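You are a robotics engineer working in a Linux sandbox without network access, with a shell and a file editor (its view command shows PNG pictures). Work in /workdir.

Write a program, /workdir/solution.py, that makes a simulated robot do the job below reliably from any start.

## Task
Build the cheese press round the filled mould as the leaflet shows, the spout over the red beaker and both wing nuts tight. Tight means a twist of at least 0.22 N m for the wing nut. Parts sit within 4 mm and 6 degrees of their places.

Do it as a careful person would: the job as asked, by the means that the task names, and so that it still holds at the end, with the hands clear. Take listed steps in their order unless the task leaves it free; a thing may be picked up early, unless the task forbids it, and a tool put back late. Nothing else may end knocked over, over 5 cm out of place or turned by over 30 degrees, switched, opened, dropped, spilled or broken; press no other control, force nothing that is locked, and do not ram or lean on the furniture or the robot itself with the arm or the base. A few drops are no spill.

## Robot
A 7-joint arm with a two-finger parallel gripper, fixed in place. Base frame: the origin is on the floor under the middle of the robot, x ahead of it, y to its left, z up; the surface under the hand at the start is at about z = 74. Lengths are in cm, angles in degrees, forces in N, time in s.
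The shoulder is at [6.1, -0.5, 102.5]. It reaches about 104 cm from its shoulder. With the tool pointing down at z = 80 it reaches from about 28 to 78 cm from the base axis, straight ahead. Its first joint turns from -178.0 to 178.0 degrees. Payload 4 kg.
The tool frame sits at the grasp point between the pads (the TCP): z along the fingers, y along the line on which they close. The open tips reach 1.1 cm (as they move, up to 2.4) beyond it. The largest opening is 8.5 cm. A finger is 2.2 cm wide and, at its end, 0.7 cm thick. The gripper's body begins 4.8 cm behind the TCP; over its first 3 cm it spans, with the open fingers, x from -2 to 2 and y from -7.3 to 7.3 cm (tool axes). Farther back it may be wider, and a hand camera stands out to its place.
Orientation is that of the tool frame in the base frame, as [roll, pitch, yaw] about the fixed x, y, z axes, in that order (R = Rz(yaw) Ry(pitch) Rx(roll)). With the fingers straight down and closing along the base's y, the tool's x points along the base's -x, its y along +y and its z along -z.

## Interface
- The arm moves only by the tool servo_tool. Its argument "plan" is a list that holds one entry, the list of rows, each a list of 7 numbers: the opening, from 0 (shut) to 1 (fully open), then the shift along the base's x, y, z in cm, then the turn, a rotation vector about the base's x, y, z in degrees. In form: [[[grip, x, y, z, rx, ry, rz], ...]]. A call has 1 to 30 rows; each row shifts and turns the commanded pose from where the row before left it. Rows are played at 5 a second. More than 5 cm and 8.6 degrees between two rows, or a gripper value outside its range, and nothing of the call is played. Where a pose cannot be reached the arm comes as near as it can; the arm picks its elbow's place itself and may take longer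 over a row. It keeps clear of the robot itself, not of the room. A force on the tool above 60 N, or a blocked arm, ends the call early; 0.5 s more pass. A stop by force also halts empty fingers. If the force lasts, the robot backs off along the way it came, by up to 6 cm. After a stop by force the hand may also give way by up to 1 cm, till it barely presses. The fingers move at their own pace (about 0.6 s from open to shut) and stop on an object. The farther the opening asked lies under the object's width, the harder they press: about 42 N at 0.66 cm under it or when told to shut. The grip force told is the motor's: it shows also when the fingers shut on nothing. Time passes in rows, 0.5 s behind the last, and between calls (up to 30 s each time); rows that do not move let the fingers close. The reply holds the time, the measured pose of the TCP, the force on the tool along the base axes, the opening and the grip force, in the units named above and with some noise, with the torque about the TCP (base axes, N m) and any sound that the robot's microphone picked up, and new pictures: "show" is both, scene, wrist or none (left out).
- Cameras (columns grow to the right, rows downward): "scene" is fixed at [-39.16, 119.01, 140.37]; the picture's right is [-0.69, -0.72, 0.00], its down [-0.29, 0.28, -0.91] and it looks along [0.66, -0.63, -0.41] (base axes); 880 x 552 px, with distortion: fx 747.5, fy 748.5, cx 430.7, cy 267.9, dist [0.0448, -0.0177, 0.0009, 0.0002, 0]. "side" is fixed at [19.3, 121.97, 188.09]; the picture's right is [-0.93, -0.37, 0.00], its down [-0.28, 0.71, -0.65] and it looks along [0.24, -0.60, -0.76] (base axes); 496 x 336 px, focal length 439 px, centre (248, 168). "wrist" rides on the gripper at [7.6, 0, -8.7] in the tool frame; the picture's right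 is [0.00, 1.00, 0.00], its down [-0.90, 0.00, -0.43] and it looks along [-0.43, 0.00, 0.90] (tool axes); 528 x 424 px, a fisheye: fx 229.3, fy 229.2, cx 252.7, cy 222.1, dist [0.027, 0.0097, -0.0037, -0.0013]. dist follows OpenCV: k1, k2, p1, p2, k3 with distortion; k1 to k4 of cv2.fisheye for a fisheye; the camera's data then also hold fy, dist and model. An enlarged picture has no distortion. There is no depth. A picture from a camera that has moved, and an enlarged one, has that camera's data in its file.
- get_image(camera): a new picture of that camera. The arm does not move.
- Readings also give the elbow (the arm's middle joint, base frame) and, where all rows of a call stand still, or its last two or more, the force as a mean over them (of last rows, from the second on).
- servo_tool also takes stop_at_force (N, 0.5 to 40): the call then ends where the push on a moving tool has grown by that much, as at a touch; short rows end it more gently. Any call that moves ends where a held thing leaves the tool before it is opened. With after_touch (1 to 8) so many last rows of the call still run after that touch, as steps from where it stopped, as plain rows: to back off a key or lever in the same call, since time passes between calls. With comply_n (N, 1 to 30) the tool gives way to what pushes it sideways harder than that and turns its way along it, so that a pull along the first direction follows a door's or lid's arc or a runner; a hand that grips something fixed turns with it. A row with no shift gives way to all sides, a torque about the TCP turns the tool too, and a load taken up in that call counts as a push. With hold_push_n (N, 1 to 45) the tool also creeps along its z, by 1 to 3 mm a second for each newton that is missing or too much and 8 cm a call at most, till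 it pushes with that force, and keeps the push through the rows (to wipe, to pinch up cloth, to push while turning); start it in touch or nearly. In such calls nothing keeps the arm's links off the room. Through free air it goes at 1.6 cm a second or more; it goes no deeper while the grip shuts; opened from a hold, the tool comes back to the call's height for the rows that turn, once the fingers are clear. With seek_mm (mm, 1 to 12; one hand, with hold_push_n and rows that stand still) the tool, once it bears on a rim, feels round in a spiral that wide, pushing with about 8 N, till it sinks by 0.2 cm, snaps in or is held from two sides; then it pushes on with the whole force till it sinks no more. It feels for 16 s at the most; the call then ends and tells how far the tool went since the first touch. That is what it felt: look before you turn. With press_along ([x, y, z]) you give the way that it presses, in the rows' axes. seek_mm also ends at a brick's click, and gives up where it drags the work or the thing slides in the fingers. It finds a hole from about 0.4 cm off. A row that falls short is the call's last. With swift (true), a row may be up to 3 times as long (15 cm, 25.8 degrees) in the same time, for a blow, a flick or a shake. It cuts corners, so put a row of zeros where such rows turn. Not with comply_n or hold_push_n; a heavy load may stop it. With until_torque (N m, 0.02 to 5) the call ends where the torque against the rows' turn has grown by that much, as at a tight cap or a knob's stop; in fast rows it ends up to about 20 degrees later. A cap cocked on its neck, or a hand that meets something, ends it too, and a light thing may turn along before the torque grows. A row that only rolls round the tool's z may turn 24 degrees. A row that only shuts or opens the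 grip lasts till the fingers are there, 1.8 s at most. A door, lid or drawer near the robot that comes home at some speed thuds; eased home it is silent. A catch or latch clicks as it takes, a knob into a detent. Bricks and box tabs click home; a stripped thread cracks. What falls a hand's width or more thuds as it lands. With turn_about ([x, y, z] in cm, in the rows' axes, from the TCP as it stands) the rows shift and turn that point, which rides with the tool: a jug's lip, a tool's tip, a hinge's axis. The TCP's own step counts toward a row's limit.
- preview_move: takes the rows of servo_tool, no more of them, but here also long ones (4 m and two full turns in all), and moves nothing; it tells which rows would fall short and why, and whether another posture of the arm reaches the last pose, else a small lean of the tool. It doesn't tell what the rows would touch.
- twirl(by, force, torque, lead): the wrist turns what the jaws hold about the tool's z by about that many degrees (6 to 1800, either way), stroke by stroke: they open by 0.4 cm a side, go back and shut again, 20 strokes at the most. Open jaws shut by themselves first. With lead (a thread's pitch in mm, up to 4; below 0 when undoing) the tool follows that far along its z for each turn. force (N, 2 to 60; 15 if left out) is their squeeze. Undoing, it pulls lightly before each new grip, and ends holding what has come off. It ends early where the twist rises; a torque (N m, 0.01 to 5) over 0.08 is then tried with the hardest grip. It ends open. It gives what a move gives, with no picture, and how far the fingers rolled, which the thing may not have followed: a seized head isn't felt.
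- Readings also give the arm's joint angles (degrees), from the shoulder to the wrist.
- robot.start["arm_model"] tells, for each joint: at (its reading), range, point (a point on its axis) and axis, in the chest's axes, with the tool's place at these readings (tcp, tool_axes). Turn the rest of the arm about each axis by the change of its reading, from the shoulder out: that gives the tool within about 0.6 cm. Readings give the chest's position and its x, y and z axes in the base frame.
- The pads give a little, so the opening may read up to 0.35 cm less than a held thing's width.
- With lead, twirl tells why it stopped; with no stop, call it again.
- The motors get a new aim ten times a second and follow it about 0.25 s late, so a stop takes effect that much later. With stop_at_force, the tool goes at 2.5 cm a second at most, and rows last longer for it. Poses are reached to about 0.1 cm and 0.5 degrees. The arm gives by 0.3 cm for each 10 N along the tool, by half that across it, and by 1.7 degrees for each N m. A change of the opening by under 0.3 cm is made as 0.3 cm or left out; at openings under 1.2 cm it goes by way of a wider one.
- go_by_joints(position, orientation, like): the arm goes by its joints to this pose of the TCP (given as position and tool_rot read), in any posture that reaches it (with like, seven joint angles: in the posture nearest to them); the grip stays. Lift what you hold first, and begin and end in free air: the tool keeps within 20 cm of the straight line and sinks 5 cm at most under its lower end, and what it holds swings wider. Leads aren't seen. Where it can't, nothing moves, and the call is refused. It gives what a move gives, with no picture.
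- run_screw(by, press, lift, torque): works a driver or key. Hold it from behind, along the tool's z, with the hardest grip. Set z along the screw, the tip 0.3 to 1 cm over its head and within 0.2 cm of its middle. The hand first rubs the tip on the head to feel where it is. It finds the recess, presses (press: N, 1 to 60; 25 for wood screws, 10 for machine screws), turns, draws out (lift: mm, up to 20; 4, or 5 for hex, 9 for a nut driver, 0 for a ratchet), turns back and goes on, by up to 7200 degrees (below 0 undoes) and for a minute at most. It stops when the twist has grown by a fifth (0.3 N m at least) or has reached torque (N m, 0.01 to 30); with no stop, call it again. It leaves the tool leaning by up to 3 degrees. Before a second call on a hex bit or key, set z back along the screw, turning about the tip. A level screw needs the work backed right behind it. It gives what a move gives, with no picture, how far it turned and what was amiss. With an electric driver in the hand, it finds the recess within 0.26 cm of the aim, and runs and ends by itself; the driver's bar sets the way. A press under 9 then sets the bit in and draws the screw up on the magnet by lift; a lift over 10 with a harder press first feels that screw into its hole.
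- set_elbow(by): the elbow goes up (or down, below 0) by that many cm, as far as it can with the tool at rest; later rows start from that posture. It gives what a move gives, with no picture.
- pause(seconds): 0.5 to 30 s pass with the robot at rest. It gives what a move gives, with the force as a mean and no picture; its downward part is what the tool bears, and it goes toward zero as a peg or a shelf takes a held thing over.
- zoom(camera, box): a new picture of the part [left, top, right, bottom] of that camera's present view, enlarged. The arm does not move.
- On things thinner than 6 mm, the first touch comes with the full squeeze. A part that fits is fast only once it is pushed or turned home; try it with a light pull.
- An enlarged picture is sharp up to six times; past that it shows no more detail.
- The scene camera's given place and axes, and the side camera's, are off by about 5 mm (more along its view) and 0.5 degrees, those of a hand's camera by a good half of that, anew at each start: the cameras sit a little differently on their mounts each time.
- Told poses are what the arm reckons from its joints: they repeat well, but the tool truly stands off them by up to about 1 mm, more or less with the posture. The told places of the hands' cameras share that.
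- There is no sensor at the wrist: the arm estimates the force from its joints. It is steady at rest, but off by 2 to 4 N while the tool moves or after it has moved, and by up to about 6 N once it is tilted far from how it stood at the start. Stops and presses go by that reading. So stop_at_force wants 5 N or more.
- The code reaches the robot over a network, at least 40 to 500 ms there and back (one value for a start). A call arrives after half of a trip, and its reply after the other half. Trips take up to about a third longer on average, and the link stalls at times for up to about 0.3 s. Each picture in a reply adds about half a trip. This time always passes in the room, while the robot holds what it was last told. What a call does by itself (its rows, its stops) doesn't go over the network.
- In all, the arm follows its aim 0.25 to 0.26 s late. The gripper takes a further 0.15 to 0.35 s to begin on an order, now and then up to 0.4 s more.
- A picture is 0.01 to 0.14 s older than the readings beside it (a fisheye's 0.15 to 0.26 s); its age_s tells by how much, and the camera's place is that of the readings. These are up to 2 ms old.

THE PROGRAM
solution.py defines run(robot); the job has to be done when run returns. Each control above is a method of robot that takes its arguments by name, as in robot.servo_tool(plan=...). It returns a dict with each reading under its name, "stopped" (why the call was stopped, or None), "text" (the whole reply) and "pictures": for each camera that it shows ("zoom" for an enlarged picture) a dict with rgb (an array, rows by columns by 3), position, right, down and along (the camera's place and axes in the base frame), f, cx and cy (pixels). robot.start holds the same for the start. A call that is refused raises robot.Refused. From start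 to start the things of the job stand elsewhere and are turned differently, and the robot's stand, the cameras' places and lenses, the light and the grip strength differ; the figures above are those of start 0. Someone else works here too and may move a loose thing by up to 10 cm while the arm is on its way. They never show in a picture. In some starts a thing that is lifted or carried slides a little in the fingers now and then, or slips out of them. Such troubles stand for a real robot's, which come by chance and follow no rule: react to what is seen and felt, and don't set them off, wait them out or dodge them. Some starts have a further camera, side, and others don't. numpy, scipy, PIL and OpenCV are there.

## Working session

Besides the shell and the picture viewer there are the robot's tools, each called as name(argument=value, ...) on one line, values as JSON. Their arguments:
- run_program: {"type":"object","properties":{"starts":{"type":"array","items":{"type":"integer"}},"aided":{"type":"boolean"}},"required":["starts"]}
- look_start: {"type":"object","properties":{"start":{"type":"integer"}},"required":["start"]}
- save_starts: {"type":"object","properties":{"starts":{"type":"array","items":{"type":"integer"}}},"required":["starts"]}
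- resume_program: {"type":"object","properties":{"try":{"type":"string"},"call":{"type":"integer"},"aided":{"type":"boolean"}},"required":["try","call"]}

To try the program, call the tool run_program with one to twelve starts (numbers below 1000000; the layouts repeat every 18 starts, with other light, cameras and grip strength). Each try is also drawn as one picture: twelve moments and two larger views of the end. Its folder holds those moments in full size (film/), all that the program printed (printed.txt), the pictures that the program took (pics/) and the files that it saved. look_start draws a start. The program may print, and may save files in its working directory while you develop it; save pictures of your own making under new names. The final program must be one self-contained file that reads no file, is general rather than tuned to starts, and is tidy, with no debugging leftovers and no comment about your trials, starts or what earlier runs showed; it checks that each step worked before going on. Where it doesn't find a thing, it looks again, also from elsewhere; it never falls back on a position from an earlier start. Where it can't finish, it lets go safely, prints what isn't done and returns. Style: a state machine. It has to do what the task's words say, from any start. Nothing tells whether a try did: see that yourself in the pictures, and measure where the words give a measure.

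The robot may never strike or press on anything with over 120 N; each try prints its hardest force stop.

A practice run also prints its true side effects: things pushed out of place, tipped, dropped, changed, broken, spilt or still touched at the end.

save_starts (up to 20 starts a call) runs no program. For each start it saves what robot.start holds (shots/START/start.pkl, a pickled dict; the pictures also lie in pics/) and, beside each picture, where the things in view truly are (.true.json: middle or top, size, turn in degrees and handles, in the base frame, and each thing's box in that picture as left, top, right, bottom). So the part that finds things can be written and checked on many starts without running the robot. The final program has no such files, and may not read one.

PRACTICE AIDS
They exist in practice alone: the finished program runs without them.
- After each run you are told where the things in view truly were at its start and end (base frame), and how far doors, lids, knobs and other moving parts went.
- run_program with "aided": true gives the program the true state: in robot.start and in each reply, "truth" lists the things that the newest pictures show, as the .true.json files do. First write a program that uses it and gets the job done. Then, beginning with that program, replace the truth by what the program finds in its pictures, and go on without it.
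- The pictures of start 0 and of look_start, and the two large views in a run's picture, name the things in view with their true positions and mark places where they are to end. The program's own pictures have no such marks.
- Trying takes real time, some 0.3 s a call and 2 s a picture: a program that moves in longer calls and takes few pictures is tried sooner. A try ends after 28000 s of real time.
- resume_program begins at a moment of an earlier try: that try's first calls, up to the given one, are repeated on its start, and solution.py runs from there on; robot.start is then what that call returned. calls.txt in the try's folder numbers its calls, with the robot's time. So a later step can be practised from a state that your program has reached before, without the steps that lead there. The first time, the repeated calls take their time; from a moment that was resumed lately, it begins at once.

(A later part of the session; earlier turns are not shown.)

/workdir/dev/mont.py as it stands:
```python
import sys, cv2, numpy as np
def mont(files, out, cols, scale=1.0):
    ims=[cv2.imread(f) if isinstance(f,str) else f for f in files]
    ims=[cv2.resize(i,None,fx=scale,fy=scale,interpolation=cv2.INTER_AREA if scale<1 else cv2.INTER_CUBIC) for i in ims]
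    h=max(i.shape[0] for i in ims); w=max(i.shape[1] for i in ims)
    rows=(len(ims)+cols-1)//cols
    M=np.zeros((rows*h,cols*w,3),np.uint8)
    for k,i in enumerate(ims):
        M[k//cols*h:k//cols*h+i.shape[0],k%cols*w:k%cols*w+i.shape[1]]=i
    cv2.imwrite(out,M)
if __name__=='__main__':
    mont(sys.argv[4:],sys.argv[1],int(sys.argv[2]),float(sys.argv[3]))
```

```bash
cd /workdir; cat src/b_view.py; sed -n 1,233p src/a_geom.py | grep -n "def \|class "
```

```text
# ---------------------------------------------------------------- pictures

MODEL_ERROR = 0.012
FINE = (0.25, 0.15, 0.08, 0.06)


class View:
    """An undistorted picture with the true place of its camera."""

    def __init__(self, picture, camera, hand):
        self.rgb = picture["rgb"]
        self.f, self.centre = picture["f"], vec(picture["cx"], picture["cy"]) - 0.5
        self.camera, self.hand = camera, hand
        self.image = cv2.GaussianBlur(np.sqrt(self.rgb.astype(np.float32) * 255), (0, 0), 0.7)
        self.blurred = {}
        self.size = vec(self.rgb.shape[1], self.rgb.shape[0])

    def project(self, points):
        local = (points - self.camera.p) @ self.camera.R
        return self.f * local[..., :2] / np.maximum(local[..., 2:], 0.1) + self.centre

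    def rays(self, pixels):
        flat = (pixels - self.centre) / self.f
        return unit(np.concatenate([flat, np.ones(flat.shape[:-1] + (1,))], -1) @ self.camera.R.T)

    def on_level(self, pixels, z):
        rays = self.rays(np.asarray(pixels, float))
        return self.camera.p + rays * ((z - self.camera.p[2]) / rays[..., 2:])

    def pixels_per_cm(self, point):
        return self.f / max(0.1, (point - self.camera.p) @ self.camera.R[:, 2])

    def shows(self, points, obstacles=()):
        """Which points are in the picture, hidden neither by the hand nor by the obstacles."""
        pixels = self.project(points)
        seen = np.all((pixels > 3) & (pixels < self.size - 4), 1)
        seen &= (points - self.camera.p) @ self.camera.R[:, 2] > 1
        for thing in self.hand + list(obstacles):
            seen[seen] = ~thing.hides(self.camera.p, points[seen])
        return seen

    @cached_property
    def colours(self):
        """Masks of the colour classes, judged against the table's green in the same picture."""
        logs = np.log(cv2.GaussianBlur(self.rgb, (0, 0), 0.7).astype(np.float32) + 8)
        tints = np.dstack([logs[..., 0] - logs[..., 1], logs[..., 2] - logs[..., 1], logs[..., 1]])
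        green = (tints[..., 0] < -0.08) & (tints[..., 1] < -0.02) & (tints[..., 2] > 3.8)
        tints -= np.median(tints[green], 0) if green.mean() > 0.01 else vec(-0.23, -0.12, 5.1)
        red, blue, light = tints.transpose(2, 0, 1)
        table = (red < 0.08) & (abs(blue + 0.02) < 0.08)
        wood = (red > 0.21) & (red < 0.78) & (red - blue > 0.29) & (blue < 0.04)
        return {"table": table, "any": ~table,
                "red": red > 0.66,
                "blue": (blue > 0.2) & (red < 0.08),
                "light wood": wood & (light - blue > 0.12),
                "dark wood": wood & (light - blue < 0.2),
                "brass": (red > 0.15) & (red < 0.55) & (blue < -0.04) & (light > -0.6),
                "pale": (red > 0.09) & (red < 0.34) & (blue > -0.2) & (light > -0.55),
                "black": (light < -0.35) & (blue > 0.05) & (red < 0.25)}

    def covered(self, things):
        """A mask of the pixels that these things cover."""
        mask = np.zeros(self.rgb.shape[:2], np.uint8)
        for thing in things:
            for solid in thing.kind.solids:
                points = thing.pose @ solid.points
                points = points[(points - self.camera.p) @ self.camera.R[:, 2] > 1]
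                if len(points):
                    cv2.fillConvexPoly(mask, cv2.convexHull(np.round(self.project(points)).astype(np.int32)), 1)
        return cv2.dilate(mask, np.ones((3, 3))) > 0

    def normals(self, edges):
        along = unit(self.project(edges[:, :3] + 0.01 * edges[:, 3:]) - self.project(edges[:, :3]))
        return along[:, ::-1] * [-1, 1]

    def edge_offsets(self, edges, radius):
        """For each edge point the nearby image edge across it: its pixel, normal and strength."""
        pixels, normals = self.project(edges[:, :3]), self.normals(edges)
        steps = np.arange(-radius - 1, radius + 1.01, 0.5)
        line = pixels[:, None] + steps[:, None] * normals[:, None]
        along = (normals[:, ::-1] * [1, -1])[:, None]
        profile = sum(sample(self.image, line + k * along) for k in (-1.5, 0, 1.5)) / 3
        strength = np.linalg.norm(profile[:, 2:] - profile[:, :-2], axis=2)
        steps, middle = steps[2:-2], strength[:, 1:-1]
        peak = (middle >= strength[:, :-2]) & (middle > strength[:, 2:])
        merit = peak * np.sqrt(middle) * np.exp(-(steps / radius) ** 2)
        rows, best = np.arange(len(edges)), merit.argmax(1)
        left, top, right = (strength[rows, best + k] for k in range(3))
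        offset = steps[best] + 0.25 * (left - right) / np.minimum(left - 2 * top + right, -1e-6)
        found = peak[rows, best]
        return pixels + (offset * found)[:, None] * normals, normals, top * found

    def edge_scores(self, edges, shifts, blur):
        """How well the edges lie on image edges at each of the given shifts in space."""
        if blur not in self.blurred:
            self.blurred[blur] = cv2.GaussianBlur(self.image, (0, 0), blur)
        image = self.blurred[blur]
        across, scores = self.normals(edges) * blur, []
        for some in np.array_split(shifts, 1 + len(shifts) // 5000):
            pixels = self.project(edges[None, :, :3] + some[:, None])
            contrast = np.linalg.norm(sample(image, pixels + across) - sample(image, pixels - across), axis=2)
            scores.append((contrast / (contrast + 25)).mean(1))
        return np.concatenate(scores)


def sample(image, pixels):
    """Interpolated image values at an array of pixels of two dimensions."""
    return cv2.remap(image, np.ascontiguousarray(pixels, np.float32), None, cv2.INTER_LINEAR,
                     borderMode=cv2.BORDER_REPLICATE)


def visible_edges(view, shape, pose, obstacles=()):
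    edges = shape.edges(pose.inv() @ view.camera.p)
    return edges[view.shows(pose @ edges[:, :3], obstacles)]


def best_shift(views, shape, pose, shifts, blur, obstacles=()):
    """The pose, moved by that one of the shifts which puts its edges best on those in the views."""
    scores = -1e-3 * np.linalg.norm(shifts, axis=1)
    for view in views:
        edges = placed(pose, visible_edges(view, shape, pose, obstacles))
        if len(edges):
            pixels = max(1.0, blur * view.pixels_per_cm(edges[:, :3].mean(0)))
            scores += view.edge_scores(edges[::1 + len(edges) // 250], shifts, pixels)
    return pose.moved(shifts[scores.argmax()])


def best_turn(view, shape, pose, yaws, obstacles=()):
    """The pose, turned about the vertical by that one of the yaws which suits the view best."""
    def score(trial):
        edges = placed(trial, visible_edges(view, shape, trial, obstacles))
        return view.edge_scores(edges, np.zeros((1, 3)), 1.5)[0] if len(edges) else 0

    return max((Pose(pose.p, turn(0, 0, yaw) @ pose.R) for yaw in yaws), key=score)


def adjust(views, shape, posed, x, spread, obstacles, reaches):
    """Adjusts the numbers x till the shape's edges, at posed(x, view), lie on those in the views.

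    spread holds how far each number is expected to be from 0, reaches how far, in cm, edges are
    sought in each round. Gives x and its support: the share of the edge points that found an edge."""
    def misses(y):
        return np.concatenate([((view.project(posed(y, view) @ points) - pixels) * normals).sum(1)
                               for view, points, pixels, normals in matches])

    support = 0.0
    for reach in reaches:
        matches, rows = [], [np.zeros((0, 3))]
        for view in views:
            edges = visible_edges(view, shape, posed(x, view), obstacles)
            if len(edges):
                seen = placed(posed(x, view), edges)
                scale = view.pixels_per_cm(seen[:, :3].mean(0))
                radius = np.clip(round(reach * scale), 2, 14)
                pixels, normals, strength = view.edge_offsets(seen, radius)
                matches.append((view, edges[:, :3], pixels, normals))
                trust = 20 / len(edges) / (0.1 + (MODEL_ERROR * scale) ** 2)
                rows.append([(found, trust, radius / 4) for found in np.clip((strength - 2) / 6, 0, 1)])
        found, trust, tolerance = np.vstack(rows).T
        if len(found) < 15:
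            return x, 0.0
        for _ in range(4):
            miss = misses(x)
            slope = np.transpose([(misses(x + step) - miss) * 1e3 for step in np.diag(spread) * 1e-3])
            weighted = slope.T * (found * trust / (1 + (miss / tolerance) ** 2))
            x = x - spread * np.linalg.solve(weighted @ slope + np.eye(len(x)), weighted @ miss + x / spread)
        support = float(np.mean((abs(misses(x)) < 2.6 * tolerance) & (found > 0.3)))
    return x, support


def fit_pose(views, shape, pose, spread, obstacles=(), expected=None, basis=None, reaches=FINE):
    """The pose near this one that suits the views best, and its support.

    spread tells how far it may be from the expected pose, along and about the axes of the basis."""
    expected = expected or pose
    basis = basis or Pose(expected.p)
    relative = basis.inv() @ expected
    change = basis.inv() @ pose @ relative.inv()

    def posed(x, _=None):
        return basis @ nudge(x) @ relative

    best, support = adjust(views, shape, posed, np.r_[change.p, rotvec_of(change.R)], spread, obstacles, reaches)
    return posed(best), support


def nudge(x):
    return Pose(x[:3], turn(*x[3:6]))


def lattice(*ranges, step):
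    """The points of a grid that spans plus and minus the ranges."""
    axes = [np.arange(-(size // step), size // step + 1) * step for size in ranges]
    return np.stack(np.meshgrid(*axes), -1).reshape(-1, len(ranges))


13:def vec(*values):
17:def norm(v):
21:def unit(v):
25:def wrap(angle, period=360.0):
29:def heading(v):
33:def toward(azimuth):
37:def turn(*rotvec):
41:def rotvec_of(R):
45:class Pose:
48:    def __init__(self, p, R=None):
52:    def __matmul__(self, other):
57:    def inv(self):
60:    def moved(self, shift):
64:    def yaw(self):
68:    def lean(self):
72:def upright(p, yaw=0.0):
78:def segment(a, b, count=None):
85:def circle(radius, z, centre=(0, 0)):
92:def placed(pose, edges):
101:class Solid:
104:    def __init__(self, z0, z1, frame):
109:    def distance(self, points):
115:    def hides(self, eye, points):
124:    def edges(self, eye):
128:    def points(self):
132:class Tube(Solid):
133:    def __init__(self, outer, z0, z1, inner=0.0, frame=None):
137:    def side_distance(self, flat):
141:    def crossed(self, eye, sight, enter, leave):
146:    def lines(self, eye):
156:class Prism(Solid):
159:    def __init__(self, corners, z0, z1, frame=None):
165:    def side_distance(self, flat):
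168:    def crossed(self, eye, sight, enter, leave):
174:    def lines(self, eye):
183:def box(x0, x1, y0, y1, z0, z1):
187:class Shape:
190:    def __init__(self, solids, marks=(), faint=()):
194:    def points(self):
198:    def bounds(self):
201:    def distance(self, points):
204:    def hides(self, eye, points):
207:    def edges(self, eye):
213:class Thing:
216:    def __init__(self, kind, pose):
220:    def points(self):
223:    def distance(self, points):
226:    def hides(self, eye, points):
230:    def edges(self, eye):
```

```bash
cd /workdir; grep -an "missed\|STOP\|SETBACK\|^\[[0-9]*\] ==" runs/025_start39/log.txt | cut -c1-220 | tail -50
```

```text
106:[247] == follower cost 0.5 tilt 26 az -14->10 [-0.57  0.    4.16]
109:[256] SETBACK the follower is not where it was
133:[312] == follower cost 0.5 tilt 26 az -13->10 [-0.57  0.    4.16]
136:[323] SETBACK the follower is not where it was
138:[328]   STOP None ['out of reach, approached as far as the arm can: row 4 (row 4: joint 1 at its end (1 is at the shoulder); short by 0.8 cm and 0.0 degrees)'] [-175.4  -80.8  -86.4   28.4  -93.7   74.4   10.5]
139:[332]   STOP None ['out of reach, approached as far as the arm can: row 1 (row 1: joint 1 at its end (1 is at the shoulder); short by 1.1 cm and 0.0 degrees)'] [-175.3  -79.5  -86.2   28.4  -93.3   75.2   10.4]
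140:[332] SETBACK the arm was stopped on its way: out of reach
142:[336]   STOP None ['out of reach, approached as far as the arm can: row 2 (row 2: joint 1 at its end (1 is at the shoulder); short by 0.7 cm and 0.0 degrees)'] [-175.6  -78.6  -86.    27.4  -92.9   76.2    9.8]
165:[388] == follower cost 1.0 tilt 34 az -29->-20 [-0.71  0.    4.13]
185:[440] == pusher cost 0.6 tilt 10 az -29->10 [-0.16  0.    3.27]
203:[477] == pressure bar cost 1.7 tilt 10 az -4->85 [-0.23  0.    2.68]
221:[524] == spring cup cost 1.1 tilt 26 az 268->25 [-0.6  0.   2.8]
239:[574] == spring cup cost 1.4 tilt 26 az 72->10 [-0.6  0.   2.8]
274:[628] == spring cost 0.4 tilt 26 az 18->24 [-0.54  0.    3.96]
309:[680] == spring cost 0.8 tilt 18 az -1->10 [-0.38  0.    3.95]
310:[687]   STOP None ['out of reach, approached as far as the arm can: row 21 (row 21: joint 1 at its end (1 is at the shoulder); short by 1.8 cm and 1.0 degrees)'] [-175.3  -73.1  -85.7   82.2  -93.4   93.9   82.2]
311:[687] SETBACK the arm was stopped on its way: out of reach
326:[723] == spring cost 0.7 tilt 26 az -79->10 [-0.54  0.    3.96]
361:[773] == top bar cost 1.2 tilt 18 az -79->85 [-0.41  0.    2.75]
378:[817] SETBACK the top bar does not go into its place
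390:[838] == washer cost 0.3 tilt 26 az 11->24 [-0.43  0.    2.77]
394:[855] SETBACK the fingers missed the washer
395:[855] RECOVER the fingers missed the washer
406:[882] == washer cost 0.2 tilt 26 az 10->25 [-0.43  0.    2.77]
410:[902] SETBACK the fingers missed the washer
411:[902] RECOVER the fingers missed the washer
422:[930] == washer cost 0.3 tilt 26 az 11->25 [-0.43  0.    2.77]
423:[940]   STOP None ['out of reach, approached as far as the arm can: row 16 (row 16: joint 1 at its end (1 is at the shoulder); short by 0.8 cm and 0.0 degrees)'] [-175.4  -84.2  -85.3   67.5 -111.5   89.2   72.6]
424:[940] SETBACK the arm was stopped on its way: out of reach
426:[944]   STOP None ['out of reach, approached as far as the arm can: row 3 (row 3: joint 1 at its end (1 is at the shoulder); short by 0.9 cm and 0.0 degrees)'] [-175.6  -81.4  -86.3   66.7 -108.6   89.3   72.7]
437:[966] == washer cost 0.3 tilt 18 az -19->25 [-0.34  0.    2.76]
441:[985] SETBACK the fingers missed the washer
442:[985] RECOVER the fingers missed the washer
453:[1012] == washer cost 0.3 tilt 18 az -19->25 [-0.34  0.    2.76]
457:[1032] SETBACK the fingers missed the washer
458:[1032] RECOVER the fingers missed the washer
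469:[1060] == washer cost 0.3 tilt 18 az -19->25 [-0.34  0.    2.76]
473:[1079] SETBACK the fingers missed the washer
474:[1079] RECOVER the fingers missed the washer
485:[1107] == washer cost 0.6 tilt 34 az 25->25 [-0.63  0.    2.74]
486:[1116]   STOP None ['out of reach, approached as far as the arm can: row 15 (row 15: joint 1 at its end (1 is at the shoulder); short by 3.0 cm and 1.0 degrees)'] [-175.4  -79.   -91.2   74.2 -111.7   93.4   91.5]
487:[1116] SETBACK the arm was stopped on its way: out of reach
489:[1121]   STOP None ['out of reach, approached as far as the arm can: row 4 (row 4: joint 1 at its end (1 is at the shoulder); short by 1.0 cm and 0.0 degrees)'] [-175.3  -76.5  -89.8   73.2 -110.    95.    89.8]
500:[1143] == washer cost 0.6 tilt 34 az 26->25 [-0.63  0.    2.74]
501:[1152]   STOP None ['out of reach, approached as far as the arm can: row 15 (row 15: joint 1 at its end (1 is at the shoulder); short by 2.9 cm and 1.0 degrees)'] [-175.3  -80.6  -88.5   74.1 -114.    95.3   90.7]
502:[1152] SETBACK the arm was stopped on its way: out of reach
504:[1157]   STOP None ['out of reach, approached as far as the arm can: row 4 (row 4: joint 1 at its end (1 is at the shoulder); short by 1.0 cm and 0.0 degrees)'] [-175.4  -78.7  -86.1   72.8 -113.2   97.7   88.9]
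515:[1179] == washer cost 0.6 tilt 34 az 26->25 [-0.63  0.    2.74]
516:[1188]   STOP None ['out of reach, approached as far as the arm can: row 15 (row 15: joint 1 at its end (1 is at the shoulder); short by 3.0 cm and 1.0 degrees)'] [-175.4  -80.6  -88.6   74.2 -114.1   95.5   91.1]
517:[1188] SETBACK the arm was stopped on its way: out of reach
```

```bash
cd /workdir; grep -an " q \|REBEND\|SETBACK\|STOP" runs/025_start39/log.txt | cut -c1-130 | sed -n 1,50p; echo; sed -n 390,395p runs/025_start39/log.txt | cut -c1-200;  sed -n 437,441p runs/025_start39/log.txt | cut -c1-200
```

```text
2:[12]      q [-31   6 -46  99   7  52  -6] [ 12   3   0 101   0  51   0] 1
16:[30]      q [-49   4 -26 100   3  52  -2] [-25   3   0 100   0  52   0] 1
21:[40]      q [ -6   8 -60  99  12  52 -10] [ 48   3   0 100   0  51   0] 1
26:[49]      q [-28 -20 -27 116 -18  58  22] [ 15 -17   0 117   0  54   0] 1
27:[54]      q [-42 -16  -4 117  -3  55   4] [-35 -16   0 117   0  55   1] 1
30:[62]      q [-10  10 -30 115  26  13 -24] [ 17   8   0 115  -1  11   0] 1
31:[65]      q [ 32  27  -2  78  32  73 -90] [ 33  27   0  78  31  73 -90] 1
32:[68]      q [  24   37    5   54    5   95 -122] [  21   37    0   54    8   95 -124] 1
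33:[73]      q [  5  34 -23  61  13  87  -8] [17 32  0 62  0 86  0] 1
34:[77]      q [-29  36 -53  77   0  66  67] [  0  27   0  78 -31  73  91] 1
35:[80]      q [ -8  45 -52  53  24  98 104] [ 12  37   0  54  -8  95 124] 1
38:[88]      q [ 33  84 -26  19  18  30  10] [ 37  82   0  19 -16  30  21] 2
45:[104]      q [ 82  67  54  90   3  34 -92] [  53   56    0   89   66   57 -137] 2
51:[111]      q [  58   53   19  100   62   39 -136] [  46   53    0   99   75   51 -143] 1
55:[130]      q [ 26  76 -49  32  52  57 -10] [36 70  0 33 -3 50  7] 2
62:[148]      q [-19  58 -60  94  57  36  -4] [ 13  41   0  96 -39  28  74] 3
68:[156]      q [  8  45  -9  88 -23  29  60] [ 13  45   0  88 -35  32  70] 1
72:[172]      q [ 55  58  -3  69 -27  13  37] [ 57  59   0  69 -35  14  44] 2
79:[190]      q [ 64  50  48  99 -39  10  -8] [  35   43    0   98 -100  -26   69] 3
85:[198]      q [ 35  46   6  89  64  23 -94] [ 32  47   0  89  70  26 -98] 1
90:[217]      q [ 33  63 -46  52  42  77 -25] [49 56  0 53  0 69 -5] 2
97:[233]      q [  5  60 -46  44  40  85 -11] [19 54  0 45  0 79  6] 2
103:[237]      q [  9  64 -44  40  40  84 -11] [21 59  0 41  0 78  4] 2
107:[256]      q [-14  74 -37  30  45  58 -21] [-7 71  0 31  4 53 -9] 3
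109:[256] SETBACK the follower is not where it was
111:[267]      q [-20  26 -58  82  32  61 -24] [17 17  0 84  0 55  0] 2
113:[270]      q [-43  24 -52  83  28  59 -21] [-8 16  0 84  0 54  0] 1
126:[285]      q [-47  11 -69  99  16  53 -15] [ 12   3   0 100   0  51   0] 1
128:[291]      q [-73   7 -53  99   9  53  -8] [-25   3   0 100   0  52   0] 1
129:[298]      q [-15  14 -76  98  22  55 -19] [ 48   3   0 100   0  52   0] 1
130:[303]      q [ -92   28 -135  116   34   64  -38] [ 15 -17   0 117   0  54   0] 1
131:[311]      q [-152   24 -138  116   29   60  -30] [-35 -17   0 117   0  54   0] 1
134:[323]      q [-175  -80 -102   30  -80   68   12] [-7 71  0 31  3 52 -8] 1
136:[323] SETBACK the follower is not where it was
138:[328]   STOP None ['out of reach, approached as far as the arm can: row 4 (row 4: joint 1 at its end (1 is at the shoulder); s
139:[332]   STOP None ['out of reach, approached as far as the arm can: row 1 (row 1: joint 1 at its end (1 is at the shoulder); s
140:[332] SETBACK the arm was stopped on its way: out of reach
142:[336]   STOP None ['out of reach, approached as far as the arm can: row 2 (row 2: joint 1 at its end (1 is at the shoulder); s
143:[342]      q [-121  -54  -70   83  -74   95   49] [17 16  0 84  0 54  0] 2
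145:[348]      q [-158  -22 -131   82  -26   60   22] [-8 17  0 84 -1 55  1] 1
158:[363]      q [-128   -5 -133   99   -8   52   10] [ 12   3   0 101   0  51   0] 1
160:[369]      q [-155   -7 -119   99  -13   53   14] [-25   3   0 101   0  51   0] 1
161:[376]      q [-108   -4 -149  100   -6   52    8] [ 48   3   0 100   0  51   0] 1
162:[381]      q [-121   19 -147  116   18   57  -17] [ 15 -16   0 117   0  55   0] 1
163:[386]      q [-147   25 -136  116   31   62  -33] [-35 -17   0 117   0  55   0] 1
166:[399]      q [-169  -72 -131   45  -43   44   -9] [ -2  66   0  46  24  39 -41] 1
173:[417]      q [-118  -52 -118   86  -35   39  -22] [ 32  38   0  87  43  40 -83] 3
179:[424]      q [-139  -44 -152   78    7   36  -50] [ 28  42   0  79  39  41 -74] 1
183:[440]      q [-144  -19 -148   83  -16   56   15] [17 16  0 84  0 54  0] 1
186:[445]      q [-124  -42 -141  103  -27   39  -36] [ 34  37   0 104  15  36 -76] 1

[838] == washer cost 0.3 tilt 26 az 11->24 [-0.43  0.    2.77]
[845]      q [-175  -76 -100   69  -99   79   77] [-23  55   0  71 -24  35  51] 2
[846]   fit approach washer #232 sup 0.92 [ 75.42 -20.75  74.04] yaw 4.65 lean 0.0
[854]   feel short 0.0 off mm [0.13 0.15 0.12] F [ 0.  -1.2 -3.3]
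[855] SETBACK the fingers missed the washer
[855] RECOVER the fingers missed the washer
[966] == washer cost 0.3 tilt 18 az -19->25 [-0.34  0.    2.76]
[976]      q [-175  -70 -114   60  -70   65   32] [-17  57   0  61   1  44  -3] 1
[977]   fit approach washer #279 sup 0.87 [ 76.12 -21.54  74.04] yaw -22.65 lean 0.0
[984]   feel short 0.0 off mm [ 0.52 -0.23  0.62] F [-0.4 -0.5 -3.9]
[985] SETBACK the fingers missed the washer
```

```bash
cd /workdir; for s in 45 47 37 40 52; do echo "#### $s"; grep -an "STOP\|SETBACK\|REBEND" runs/025_start$s/log.txt | grep -av "torque against" | cut -c1-235 | head -24; done
```

```text
#### 45
107:[235] SETBACK the follower is not where it was
200:[444] SETBACK the spring cup does not go into its place
357:[803]   STOP None ['out of reach, approached as far as the arm can: row 9 (row 9: joint 7 at its end (1 is at the shoulder); short by 0.1 cm and 8.0 degrees)'] [  51.4   70.6  107.9   57.    95.3  -92.8 -174.9]
358:[806]   STOP None ['out of reach, approached as far as the arm can: row 1 (row 1: joint 7 at its end (1 is at the shoulder); short by 0.4 cm and 0.0 degrees)'] [  51.1   70.1  107.9   55.5   96.   -93.5 -175.7]
359:[806] SETBACK the arm was stopped on its way: out of reach
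361:[810]   STOP None ['out of reach, approached as far as the arm can: row 1 (row 1: joint 7 at its end (1 is at the shoulder); short by 0.5 cm and 0.0 degrees)'] [  51.    69.6  107.8   55.1   96.1  -93.8 -175.4]
363:[829]   REBEND [ 25.   3.   5. 100.  -0.  52.   0.] [ 49.24  16.11 108.97] None
419:[991] SETBACK the wing nut does not meet the tip of its rod
430:[1013]   STOP None ['out of reach, approached as far as the arm can: row 8 (row 8: joint 7 at its end (1 is at the shoulder); short by 0.1 cm and 7.0 degrees)'] [  44.4   66.1   97.6   44.7  100.7  -94.8 -175.7]
431:[1015]   STOP None ['out of reach, approached as far as the arm can: row 2 (row 2: joint 7 at its end (1 is at the shoulder); short by 0.9 cm and 1.0 degrees)'] [  44.    66.8  101.5   43.7   97.2  -97.2 -175.5]
432:[1015] SETBACK the arm was stopped on its way: out of reach
434:[1019]   STOP None ['out of reach, approached as far as the arm can: row 1 (row 1: joint 7 at its end (1 is at the shoulder); short by 0.5 cm and 0.0 degrees)'] [  44.1   66.9  103.1   43.5   96.1  -97.9 -175.2]
436:[1039]   REBEND [ 26.   3.   7. 101.  -0.  51.   0.] [ 49.3   15.91 108.97] None
455:[1121] SETBACK found no way to carry the wing nut
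474:[1206] SETBACK found no way to carry the wing nut
493:[1294] SETBACK found no way to carry the wing nut
512:[1381] SETBACK found no way to carry the wing nut
531:[1467] SETBACK found no way to carry the wing nut
550:[1554] SETBACK found no way to carry the wing nut
#### 47
40:[72]   STOP stopped in row 6: the held thing left the tool; the commanded pose is now the measured one [] [ 54.2  87.9  55.1  22.8 -45.7  19.6 -12.1]
41:[72] SETBACK the arm was stopped on its way: stopped in row 6: the held thing left the tool; the commanded pose is now the measured one
87:[170]   REBEND [ 33.   3.   8. 101.  -1.  51.   1.] [ 47.44  19.72 108.97] None
138:[285]   REBEND [ 32.   3.   6. 101.  -1.  51.   1.] [ 47.14  20.35 108.96] None
321:[679] SETBACK the fingers missed the washer
377:[802]   STOP stopped in row 18: the held thing left the tool; the commanded pose is now the measured one [] [ -2.1  35.2  -5.   64.5 -24.1  70.   72.5]
379:[802] SETBACK the arm was stopped on its way: stopped in row 18: the held thing left the tool; the commanded pose is now the measured one
403:[874] SETBACK the fingers missed the wing nut
419:[910] SETBACK the fingers missed the wing nut
451:[979] SETBACK the fingers missed the wing nut
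474:[1050] SETBACK the fingers missed the wing nut
527:[1194]   STOP None ['out of reach, approached as far as the arm can: row 21 (row 21: joint 1, 6 at its end (1 is at the shoulder); short by 2.8 cm and 4.0 degrees)'] [-175.4  -78.5  -90.1   32.6 -100.1  117.5  -44. ]
528:[1194] SETBACK the arm was stopped on its way: out of reach
530:[1197]   STOP None ['out of reach, approached as far as the arm can: row 3 (row 3: joint 1, 6 at its end (1 is at the shoulder); short by 1.1 cm and 0.0 degrees)'] [-175.5  -76.   -92.8   32.3  -96.7  117.5  -44.8]
544:[1230] SETBACK the fingers missed the wing nut
570:[1286]   STOP None ['out of reach, approached as far as the arm can: row 21 (row 21: joint 1, 6 at its end (1 is at the shoulder); short by 1.2 cm and 6.0 degrees)'] [-175.3  -77.   -96.9   81.1 -111.2  117.4  128.4]
571:[1286] SETBACK the arm was stopped on its way: out of reach
588:[1353]   STOP None ['out of reach, approached as far as the arm can: row 9 (row 9: joint 1, 6 at its end (1 is at the shoulder); short by 1.5 cm and 6.0 degrees)'] [-175.3  -75.2  -91.5   79.3 -113.   117.4  119.6]
589:[1353] SETBACK the arm was stopped on its way: out of reach
598:[1377]   STOP None ['out of reach, approached as far as the arm can: row 9 (row 9: joint 1, 6 at its end (1 is at the shoulder); short by 0.9 cm and 3.0 degrees)'] [-175.3  -73.6  -99.3   82.5 -105.9  117.5  132.2]
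599:[1377] SETBACK the arm was stopped on its way: out of reach
608:[1400]   STOP None ['out of reach, approached as far as the arm can: row 9 (row 9: joint 1, 6 at its end (1 is at the shoulder); short by 1.2 cm and 4.0 degrees)'] [-175.4  -73.3  -99.1   82.7 -105.6  117.6  131.7]
609:[1400] SETBACK the arm was stopped on its way: out of reach
618:[1425]   STOP None ['out of reach, approached as far as the arm can: row 10 (row 10: joint 1, 6 at its end (1 is at the shoulder); short by 2.4 cm and 8.0 degrees)'] [-175.4  -72.5 -100.3   85.5 -106.4  117.5  132.1]
#### 37
332:[712]   STOP stopped in row 18: the held thing left the tool; the commanded pose is now the measured one [] [-37.3  75.6 -38.8  42.4  -7.2  92.4 116.9]
334:[712] SETBACK the arm was stopped on its way: stopped in row 18: the held thing left the tool; the commanded pose is now the measured one
354:[752]   STOP stopped in row 5: the held thing left the tool; the commanded pose is now the measured one [] [ -0.5  48.4  17.5  63.4 -13.4  69.9  48.6]
355:[752] SETBACK the arm was stopped on its way: stopped in row 5: the held thing left the tool; the commanded pose is now the measured one
369:[784] SETBACK the fingers missed the wing nut
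383:[817] SETBACK the fingers missed the wing nut
436:[933]   STOP stopped in row 4: the torque grew by the amount asked; the commanded pose is now the measured one [] [  3.5  56.1 -24.7  28.4  20.7  97.6  54.1]
548:[1336]   STOP stopped in row 26: the held thing left the tool; the commanded pose is now the measured one [] [ 12.2  56.2 -61.1  51.4  67.4  84.  -70.1]
561:[1372]   STOP stopped in row 3: the torque grew by the amount asked; the commanded pose is now the measured one [] [ -3.3  64.7 -75.6  29.   65.4 105.4  64.7]
#### 40
38:[79] SETBACK the beaker is not where it was
119:[276]   REBEND [ 32.   3.   4. 100.  -1.  51.   1.] [ 46.12  22.45 108.95] None
208:[481] SETBACK the spring cup does not go into its place
401:[941] SETBACK the fingers missed the wing nut
481:[1188] SETBACK found no free way for the arm
531:[1427]   STOP stopped in row 24: the torque grew by the amount asked; the commanded pose is now the measured one [] [ 20.9  66.8 -83.5  25.5  74.  108.2  -6.2]
535:[1433]   STOP stopped in row 3: the torque grew by the amount asked; the commanded pose is now the measured one [] [ 20.7  66.7 -82.8  25.9  73.3 107.8  -8.2]
#### 52
253:[500] SETBACK the fingers missed the washer
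374:[742] SETBACK the fingers missed the wing nut
454:[961] SETBACK found no free way for the arm
505:[1169]   STOP stopped in row 3: the held thing left the tool; the commanded pose is now the measured one [] [ 17.2  61.2 -54.9  27.   46.9 101.6 -31.1]
518:[1211]   STOP stopped in row 12: the held thing left the tool; the commanded pose is now the measured one [] [ -1.7  45.1 -27.9  53.6  19.5  85.1  38.4]
```

```bash
cd /workdir; for s in 39 47 52 37 40 38; do echo "#### $s"; grep -a -B5 "SETBACK the fingers missed" runs/025_start$s/log.txt | grep -av "^--\| q " | cut -c1-150 ; done | head -120
```

```text
#### 39
[838]   fit release top bar #231 sup 0.72 [71.3  19.65 93.81] yaw 84.88 lean 0.0
[838] == washer cost 0.3 tilt 26 az 11->24 [-0.43  0.    2.77]
[846]   fit approach washer #232 sup 0.92 [ 75.42 -20.75  74.04] yaw 4.65 lean 0.0
[854]   feel short 0.0 off mm [0.13 0.15 0.12] F [ 0.  -1.2 -3.3]
[855] SETBACK the fingers missed the washer
[882]   found wing nut [46.58  6.33 74.92] yaw 164 lean 90 #244
[882] == washer cost 0.2 tilt 26 az 10->25 [-0.43  0.    2.77]
[893]   fit approach washer #248 sup 0.94 [ 75.96 -20.74  74.04] yaw 3.97 lean 0.0
[900]   feel short 0.0 off mm [-0.61 -0.21 -0.31] F [ 1.1 -0.7 -1.9]
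[902] SETBACK the fingers missed the washer
[966]   found wing nut [46.58  6.32 74.92] yaw 164 lean 90 #275
[966] == washer cost 0.3 tilt 18 az -19->25 [-0.34  0.    2.76]
[977]   fit approach washer #279 sup 0.87 [ 76.12 -21.54  74.04] yaw -22.65 lean 0.0
[984]   feel short 0.0 off mm [ 0.52 -0.23  0.62] F [-0.4 -0.5 -3.9]
[985] SETBACK the fingers missed the washer
[1012]   found wing nut [46.55  6.37 74.92] yaw 164 lean 90 #291
[1012] == washer cost 0.3 tilt 18 az -19->25 [-0.34  0.    2.76]
[1023]   fit approach washer #295 sup 0.88 [ 75.59 -22.87  74.04] yaw -25.76 lean 0.0
[1030]   feel short 0.0 off mm [-0.9   0.32 -0.55] F [-0.1  0.5 -1.9]
[1032] SETBACK the fingers missed the washer
[1060]   found wing nut [46.57  6.36 74.92] yaw 164 lean 90 #307
[1060] == washer cost 0.3 tilt 18 az -19->25 [-0.34  0.    2.76]
[1070]   fit approach washer #311 sup 0.90 [ 76.05 -23.05  74.04] yaw -22.40 lean 0.0
[1078]   feel short 0.0 off mm [-0.71  0.47 -0.76] F [-1.5 -1.9 -3. ]
[1079] SETBACK the fingers missed the washer
#### 47
[665]   fit release washer #152 sup 0.86 [69.78 35.25 95.62] yaw 33.78 lean 0.1
[665] == washer cost 0.4 tilt 18 az 15->19 [-0.34  0.    2.76]
[672]   fit approach washer #153 sup 0.84 [ 69.21 -11.37  74.03] yaw 12.62 lean 0.0
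[678]   feel short 0.0 off mm [-0.82  0.47  0.17] F [ 2.3 -0.8 -0.5]
[679] SETBACK the fingers missed the washer
[865]   fit approach wing nut #234 sup 0.65 [70.92  2.43 74.91] yaw 7.04 lean 90.0
[865]   fit approach wing nut #234 sup 0.71 [70.86  2.41 74.91] yaw 9.47 lean 90.0
[865]   fit approach wing nut #234 sup 0.59 [70.87  2.43 74.91] yaw 6.35 lean 90.0
[872]   feel short 0.0 off mm [0.01 0.07 0.49] F [ 0.   1.1 -0.4]
[874]   grip 3.5 3.29 3.8
[874] SETBACK the fingers missed the wing nut
[902]   fit approach wing nut #249 sup 0.43 [71.3   2.51 74.91] yaw 12.51 lean 90.0
[902]   fit approach wing nut #249 sup 0.57 [71.34  2.44 74.91] yaw 11.06 lean 90.0
[902]   fit approach wing nut #249 sup 0.36 [71.29  2.51 74.91] yaw 12.27 lean 90.0
[908]   feel short 0.0 off mm [-0.61  0.1  -0.21] F [ 0.5 -0.2  0.7]
[910] SETBACK the fingers missed the wing nut
[971]   fit approach wing nut #267 sup 0.58 [49.06 40.12 74.91] yaw -148.41 lean 90.0
[971]   fit approach wing nut #267 sup 0.54 [49.05 40.11 74.91] yaw -146.54 lean 90.0
[971]   fit approach wing nut #267 sup 0.63 [49.01 40.09 74.91] yaw -150.14 lean 90.0
[978]   feel short 0.0 off mm [ 0.32  0.12 -0.34] F [ 1.9 -0.3 -0.4]
[979] SETBACK the fingers missed the wing nut
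[1043]   fit approach wing nut #316 sup 0.51 [48.3  39.93 74.91] yaw -160.29 lean 90.0
[1043]   fit approach wing nut #316 sup 0.59 [48.33 39.94 74.91] yaw -158.30 lean 90.0
[1043]   fit approach wing nut #316 sup 0.47 [48.32 39.92 74.91] yaw -161.28 lean 90.0
[1049]   feel short 0.0 off mm [ 0.63  0.14 -0.19] F [ 1.1 -1.8 -0.8]
[1050] SETBACK the fingers missed the wing nut
[1222]   fit approach wing nut #386 sup 0.46 [71.74  3.3  74.91] yaw 16.34 lean 90.0
[1222]   fit approach wing nut #386 sup 0.63 [71.73  3.27 74.91] yaw 18.48 lean 90.0
[1222]   fit approach wing nut #386 sup 0.44 [71.73  3.3  74.91] yaw 15.41 lean 90.0
[1228]   feel short 0.0 off mm [-0.3   0.3  -0.66] F [-0.9 -0.6  0.7]
[1230] SETBACK the fingers missed the wing nut
#### 52
[484]   fit release top bar #114 sup 0.90 [64.54 20.01 93.71] yaw 90.14 lean 0.6
[484] == washer cost 1.0 tilt 18 az 15->30 [-0.34  0.    2.76]
[491]   fit approach washer #115 sup 0.94 [ 46.37 -31.85  73.96] yaw 14.90 lean 0.0
[497]   feel short 0.0 off mm [0.   0.25 0.38] F [-0.3 -1.5  1.9]
[500] SETBACK the fingers missed the washer
[730]   fit approach wing nut #158 sup 0.64 [ 61.79 -22.19  74.81] yaw 152.46 lean 90.0
[730]   fit approach wing nut #158 sup 0.63 [ 61.77 -22.2   74.81] yaw 153.88 lean 90.0
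[730]   fit approach wing nut #158 sup 0.73 [ 61.76 -22.17  74.81] yaw 150.78 lean 90.0
[736]   feel short 0.0 off mm [ 0.8  -0.02  0.67] F [-0.1 -4.  -1. ]
[742] SETBACK the fingers missed the wing nut
#### 37
[776]   fit approach wing nut #175 sup 0.69 [ 63.78 -16.26  74.86] yaw -58.15 lean 90.0
[776]   fit approach wing nut #175 sup 0.72 [ 63.75 -16.23  74.86] yaw -55.41 lean 90.0
[776]   fit approach wing nut #175 sup 0.63 [ 63.79 -16.28  74.86] yaw -59.81 lean 90.0
[783]   feel short 0.0 off mm [-0.73 -0.46 -0.71] F [ 1.9  0.7 -0.9]
[784] SETBACK the fingers missed the wing nut
[809]   fit approach wing nut #184 sup 0.42 [ 63.84 -16.48  74.86] yaw -51.25 lean 90.0
[809]   fit approach wing nut #184 sup 0.71 [ 63.82 -16.55  74.85] yaw -51.53 lean 90.0
[809]   fit approach wing nut #184 sup 0.40 [ 63.83 -16.5   74.86] yaw -52.23 lean 90.0
[815]   feel short 0.0 off mm [-0.47 -0.08 -0.18] F [ 1.4 -1.9 -1. ]
[817] SETBACK the fingers missed the wing nut
#### 40
[931]   fit approach wing nut #176 sup 0.63 [ 61.73 -28.14  74.86] yaw 150.94 lean 90.0
[931]   fit approach wing nut #176 sup 0.58 [ 61.74 -28.16  74.86] yaw 152.86 lean 90.0
[931]   fit approach wing nut #176 sup 0.72 [ 61.73 -28.13  74.86] yaw 149.66 lean 90.0
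[938]   feel short 0.0 off mm [-0.76 -0.41 -0.4 ] F [-0.4 -3.3  0.1]
[941] SETBACK the fingers missed the wing nut
#### 38
[84] == pan cost 1.8 tilt 26 az 71->-38 [-4.53 -5.44  3.37]
[94]   fit approach pan #46 sup 0.97 [73.97 50.88 74.01] yaw -62.87 lean 0.0
[100]   feel short 0.0 off mm [ 0.18  0.5  -0.12] F [-0.7  0.5  0.1]
[101]   grip -0.7 0.0 26.1
[101] SETBACK the fingers missed the pan
```

```bash
cd /workdir; cat dev/show.py | head -30; python3 dev/show.py 025 3 0.6 39:232,248,279 47:153,234,249 
```

```text
exec(open('/workdir/dev/lib.py').read())
# usage: show.py run cols scale start:i,j,k ...
r=sys.argv[1]; ims=[]; raw=os.environ.get('RAW')
for a in sys.argv[4:]:
    s,I=a.split(':'); S=shots(r,s)
    for i in I.split(','):
        for j in (range(int(i.split('..')[0]),int(i.split('..')[1])+1) if '..' in i else [int(i)]):
            v=mkview(S[j]); im=bgr(v,f'{s}:{j}')
            for n,(name,px) in enumerate([] if raw else v.fits):
                for u in px: cv2.circle(im,tuple(np.round(u*16).astype(int)),13,[(0,0,255),(255,0,255),(255,0,0),(0,200,0)][n%4],-1,cv2.LINE_AA,4)
            ims.append(im if im.shape[1]<=528 else cv2.resize(im,None,fx=528/im.shape[0],fy=528/im.shape[0])[:,int((im.shape[1]*528/im.shape[0]-528)/2):][:,:528])
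mont(ims,'/workdir/v/a.png',int(sys.argv[2]),float(sys.argv[3]))
```

View /workdir/v/a.png

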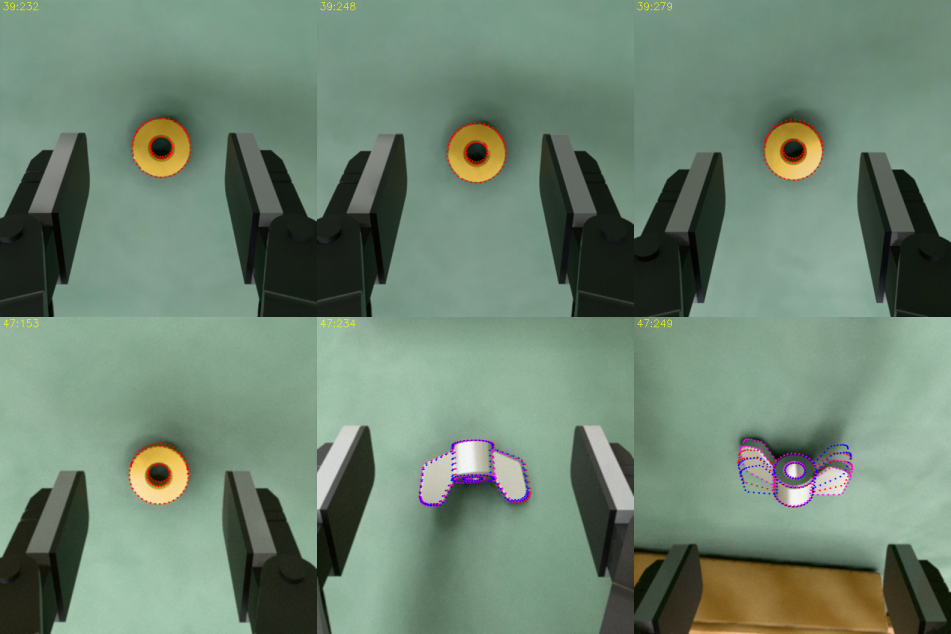

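```bash
cd /workdir; for s in 47 52; do echo "#### $s"; grep -a "washer" runs/025_start$s/log.txt | grep -a "found\|approach\|missed" | cut -c1-130 ; done; echo; for s in 47 37 40 52; do echo "#### $s"; grep -a "wing nut" runs/025_start$s/log.txt | grep -a "found\|==\|missed" | cut -c1-130 | head -22; done; cat dev/lib.py | head -40
```

```text
#### 47
[11]   found washer [ 69.26 -11.46  74.  ] yaw -0 lean 0 #6
[11]   found washer [78.67 -8.1  74.  ] yaw -0 lean 0 #17
[94]   found washer [ 69.26 -11.36  74.03] yaw -0 lean 0 #54
[94]   found washer [78.65 -8.02 74.03] yaw -0 lean 0 #65
[634]   fit approach washer #147 sup 0.83 [78.62 -8.03 74.03] yaw -30.03 lean 0.0
[672]   fit approach washer #153 sup 0.84 [ 69.21 -11.37  74.03] yaw 12.62 lean 0.0
[679] SETBACK the fingers missed the washer
[679] RECOVER the fingers missed the washer
[693]   found washer [ 69.75 -10.86  74.03] yaw -0 lean 0 #156
[708]   fit approach washer #173 sup 0.82 [ 69.74 -10.89  74.03] yaw 12.30 lean 0.0
#### 52
[10]   found washer [ 55.02 -16.34  74.  ] yaw -1 lean 0 #7
[24]   found washer [ 46.35 -31.86  73.96] yaw 0 lean 0 #21
[491]   fit approach washer #115 sup 0.94 [ 46.37 -31.85  73.96] yaw 14.90 lean 0.0
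[500] SETBACK the fingers missed the washer
[500] RECOVER the fingers missed the washer
[515]   found washer [ 46.94 -30.95  73.93] yaw -4 lean 0 #118
[515]   found washer [ 55.18 -16.31  73.93] yaw 0 lean 0 #120
[528]   fit approach washer #131 sup 0.85 [ 46.89 -30.92  73.93] yaw -94.68 lean 0.0
[564]   fit approach washer #137 sup 0.93 [ 55.07 -16.3   73.93] yaw 15.00 lean 0.0

#### 47
[11]   found wing nut [48.4  19.77 74.88] yaw 157 lean 90 #13
[25]   found wing nut [ 47.94 -27.95  74.86] yaw 96 lean 90 #24
[85]   found wing nut [48.36 19.85 74.91] yaw 156 lean 90 #45
[103]   found wing nut [ 47.98 -27.84  74.91] yaw 96 lean 90 #68
[698]   found wing nut [48.38 19.83 74.91] yaw 157 lean 90 #165
[702]   found wing nut [ 48.   -27.85  74.91] yaw 96 lean 90 #169
[737] == wing nut cost 37.4 tilt -30 az 6->240 [0.   1.77 2.46]
[772] == wing nut cost 2.5 tilt 28 az 60->68 [-0.   -0.54  2.96]
[820]   found wing nut [48.4  19.83 74.91] yaw 157 lean 90 #196
[856]   found wing nut [71.    2.51 74.91] yaw 5 lean 90 #231
[856] == wing nut cost 36.4 tilt 50 az 95->30 [-0.    1.58  2.68]
[874] SETBACK the fingers missed the wing nut
[874] RECOVER the fingers missed the wing nut
[888]   found wing nut [71.32  2.58 74.91] yaw 16 lean 90 #238
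[892]   found wing nut [48.38 19.87 74.91] yaw 157 lean 90 #246
[892] == wing nut cost 38.4 tilt -30 az -74->240 [0.   1.77 2.46]
[910] SETBACK the fingers missed the wing nut
[910] RECOVER the fingers missed the wing nut
[924]   found wing nut [71.76  3.3  74.91] yaw 20 lean 90 #253
[927]   found wing nut [48.37 19.84 74.91] yaw 157 lean 90 #261
[927] == wing nut cost 44.5 tilt 2 az 67->120 [-0.    1.56  1.8 ]
[958] == wing nut cost 35.7 tilt 50 az -60->-30 [-0.    1.58  2.68]
#### 37
[11]   found wing nut [50.62 23.31 74.88] yaw -99 lean 90 #13
[52]   found wing nut [41.65 16.18 74.73] yaw 126 lean 90 #43
[619] == wing nut cost 37.3 tilt -30 az 36->90 [0.   1.77 2.46]
[648] == wing nut cost 2.1 tilt 22 az 90->64 [-0.   -0.43  2.95]
[687] == wing nut cost 38.5 tilt -30 az 171->90 [0.   1.77 2.46]
[733]   found wing nut [ 61.1  -18.24  73.98] yaw 85 lean 0 #162
[733] == wing nut cost 1.4 tilt 0 az -5->93 [0.  0.  2.7]
[765]   found wing nut [ 63.81 -16.38  74.86] yaw -57 lean 90 #171
[765] == wing nut cost 48.3 tilt 18 az 213->-90 [-0.    1.75  1.45]
[784] SETBACK the fingers missed the wing nut
[784] RECOVER the fingers missed the wing nut
[799]   found wing nut [ 63.81 -16.62  74.86] yaw -49 lean 90 #180
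[799] == wing nut cost 41.9 tilt -30 az 221->90 [0.   1.77 2.46]
[817] SETBACK the fingers missed the wing nut
[817] RECOVER the fingers missed the wing nut
[832]   found wing nut [ 64.79 -16.34  74.86] yaw -39 lean 90 #189
[832] == wing nut cost 36.1 tilt 50 az 51->-30 [-0.    1.58  2.68]
[864] == wing nut cost 1.4 tilt 0 az -30->93 [0.  0.  2.7]
#### 40
[12]   found wing nut [46.85  0.18 74.88] yaw -100 lean 90 #6
[29]   found wing nut [ 44.16 -14.03  74.98] yaw 109 lean 90 #18
[106]   found wing nut [46.87  0.13 74.86] yaw -100 lean 90 #56
[120]   found wing nut [ 44.11 -14.08  74.86] yaw 109 lean 90 #66
[766] == wing nut cost 45.0 tilt -6 az -10->60 [0.   1.62 1.72]
[803] == wing nut cost 35.7 tilt 50 az 60->-0 [-0.    1.58  2.68]
[838] == wing nut cost 1.6 tilt 0 az -0->116 [0.  0.  2.7]
[882] == wing nut cost 45.5 tilt 10 az 19->60 [-0.    1.68  1.63]
[918] == wing nut cost 35.6 tilt 50 az 240->-0 [-0.    1.58  2.68]
[941] SETBACK the fingers missed the wing nut
[941] RECOVER the fingers missed the wing nut
[958]   found wing nut [ 62.13 -28.3   74.86] yaw 146 lean 90 #179
[958] == wing nut cost 36.2 tilt 50 az 236->-0 [-0.    1.58  2.68]
[993] == wing nut cost 0.4 tilt 0 az -0->99 [0.  0.  2.7]
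#### 52
[10]   found wing nut [43.79 34.7  74.88] yaw -45 lean 90 #11
[10]   found wing nut [83.46 -8.29 74.88] yaw 141 lean 90 #14
[515]   found wing nut [83.67 -8.33 74.81] yaw 141 lean 90 #125
[520]   found wing nut [43.86 34.78 74.81] yaw -45 lean 90 #128
[592] == wing nut cost 44.5 tilt 2 az 45->-30 [-0.    1.56  1.9 ]
[622] == wing nut cost 35.8 tilt 50 az -30->-0 [-0.    1.58  2.68]
[654] == wing nut cost 1.6 tilt 0 az -0->111 [0.  0.  2.7]
[692] == wing nut cost 46.2 tilt 26 az 51->60 [-0.    1.78  1.29]
[722] == wing nut cost 35.7 tilt 50 az 240->-0 [-0.    1.58  2.68]
[742] SETBACK the fingers missed the wing nut
[742] RECOVER the fingers missed the wing nut
[756]   found wing nut [ 62.02 -22.46  74.81] yaw 146 lean 90 #161
[756] == wing nut cost 36.2 tilt 50 az 236->-0 [-0.    1.58  2.68]
[787] == wing nut cost 0.5 tilt 0 az -0->94 [0.  0.  2.7]
import pickle, sys, json, glob, os
sys.path.insert(0,'/workdir/dev')
from mont import mont
for _f in sorted(glob.glob('/workdir/src/*.py')): exec(compile(open(_f).read(),_f,'exec'))
np.set_printoptions(precision=2, suppress=True, linewidth=200)
def truth(s):
    T={}
    for f in glob.glob(f'/workdir/shots/{s%18}/pics/*.true.json'):
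        for t in json.load(open(f))['things']:
            l=T.setdefault(t['name'],[])
            if not any(u['centre']==t['centre'] for u in l): l.append(t)
    return T
def rundir(r,s=None):
    return glob.glob(f'/workdir/runs/{int(r):03d}_start{s}')[0] if s is not None else f'/workdir/runs/{r}'
def mkview(c):
    v=View(dict(rgb=cv2.imdecode(c['png'],1),f=c['f'],cx=c['centre'][0]+.5,cy=c['centre'][1]+.5),Pose(*c['cam']),[Thing(hand_shape(round(c['width'],1)),Pose(*c['tool']))] if c['tool'] else [])
    v.who,v.t,v.fits,v.width=c['who'],c['t'],c['fits'],c['width']; return v
def shots(r,s=None): return pickle.load(open(rundir(r,s)+'/shots.pkl','rb'))
def views(r,s=None): return [mkview(c) for c in shots(r,s)]
def bgr(v,label=None,k=1):
    im=np.ascontiguousarray(v.rgb[:,:,::-1])
    if k!=1: im=cv2.resize(im,None,fx=k,fy=k,interpolation=cv2.INTER_CUBIC)
    if label is not None: cv2.putText(im,str(label),(4,16),0,0.55,(0,255,255),1)
    return im
def draw(im,v,E,col=(0,0,255),k=1,vis=True):
    P=E[:,:3]
    if vis: P=P[v.shows(P)]
    for u in (v.project(P)+.5)*k-.5: cv2.circle(im,tuple(np.round(u*16).astype(int)),12,col,-1,cv2.LINE_AA,4)
    return im
def ortho(v,pose,half,n=500):
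    a=(np.arange(n)+.5)/n*2*half-half; X,Y=np.meshgrid(a,-a)
    P=pose@np.stack([X,Y,0*X],-1)
    return cv2.remap(np.ascontiguousarray(v.rgb[:,:,::-1]),v.project(P).astype(np.float32),None,cv2.INTER_CUBIC)
def grid(im,half,st=.5):
    n=im.shape[0]
    for k in np.arange(-half,half+.01,st):
        u=int((k+half)/2/half*n); col=(0,0,255) if abs(k)<1e-6 else (90,90,90)
        for t in range(0,n,5): im[t,min(u,n-1)]=col; im[min(u,n-1),t]=col
    return im
KMAP={'cheese press base':(BASE,3.75,0),'whey beaker':(BEAKER,0,0),'whey pan':(PAN,1.7,0),'draining plate':(PLATE,0,0),'filled cheese mould':(MOULD,0,0),'cheese follower':(FOLLOWER,0,0),'pusher block':(PUSHER,0,0),'pressure bar':(PRESSURE_BAR,0,0),'top bar':(TOP_BAR,0,0),'gauge rod':(GAUGE,0,.5),'spring cup':(CUP,0,0),'press spring':(SPRING,0,0),'thick washer':(WASHER,0,0)}
```

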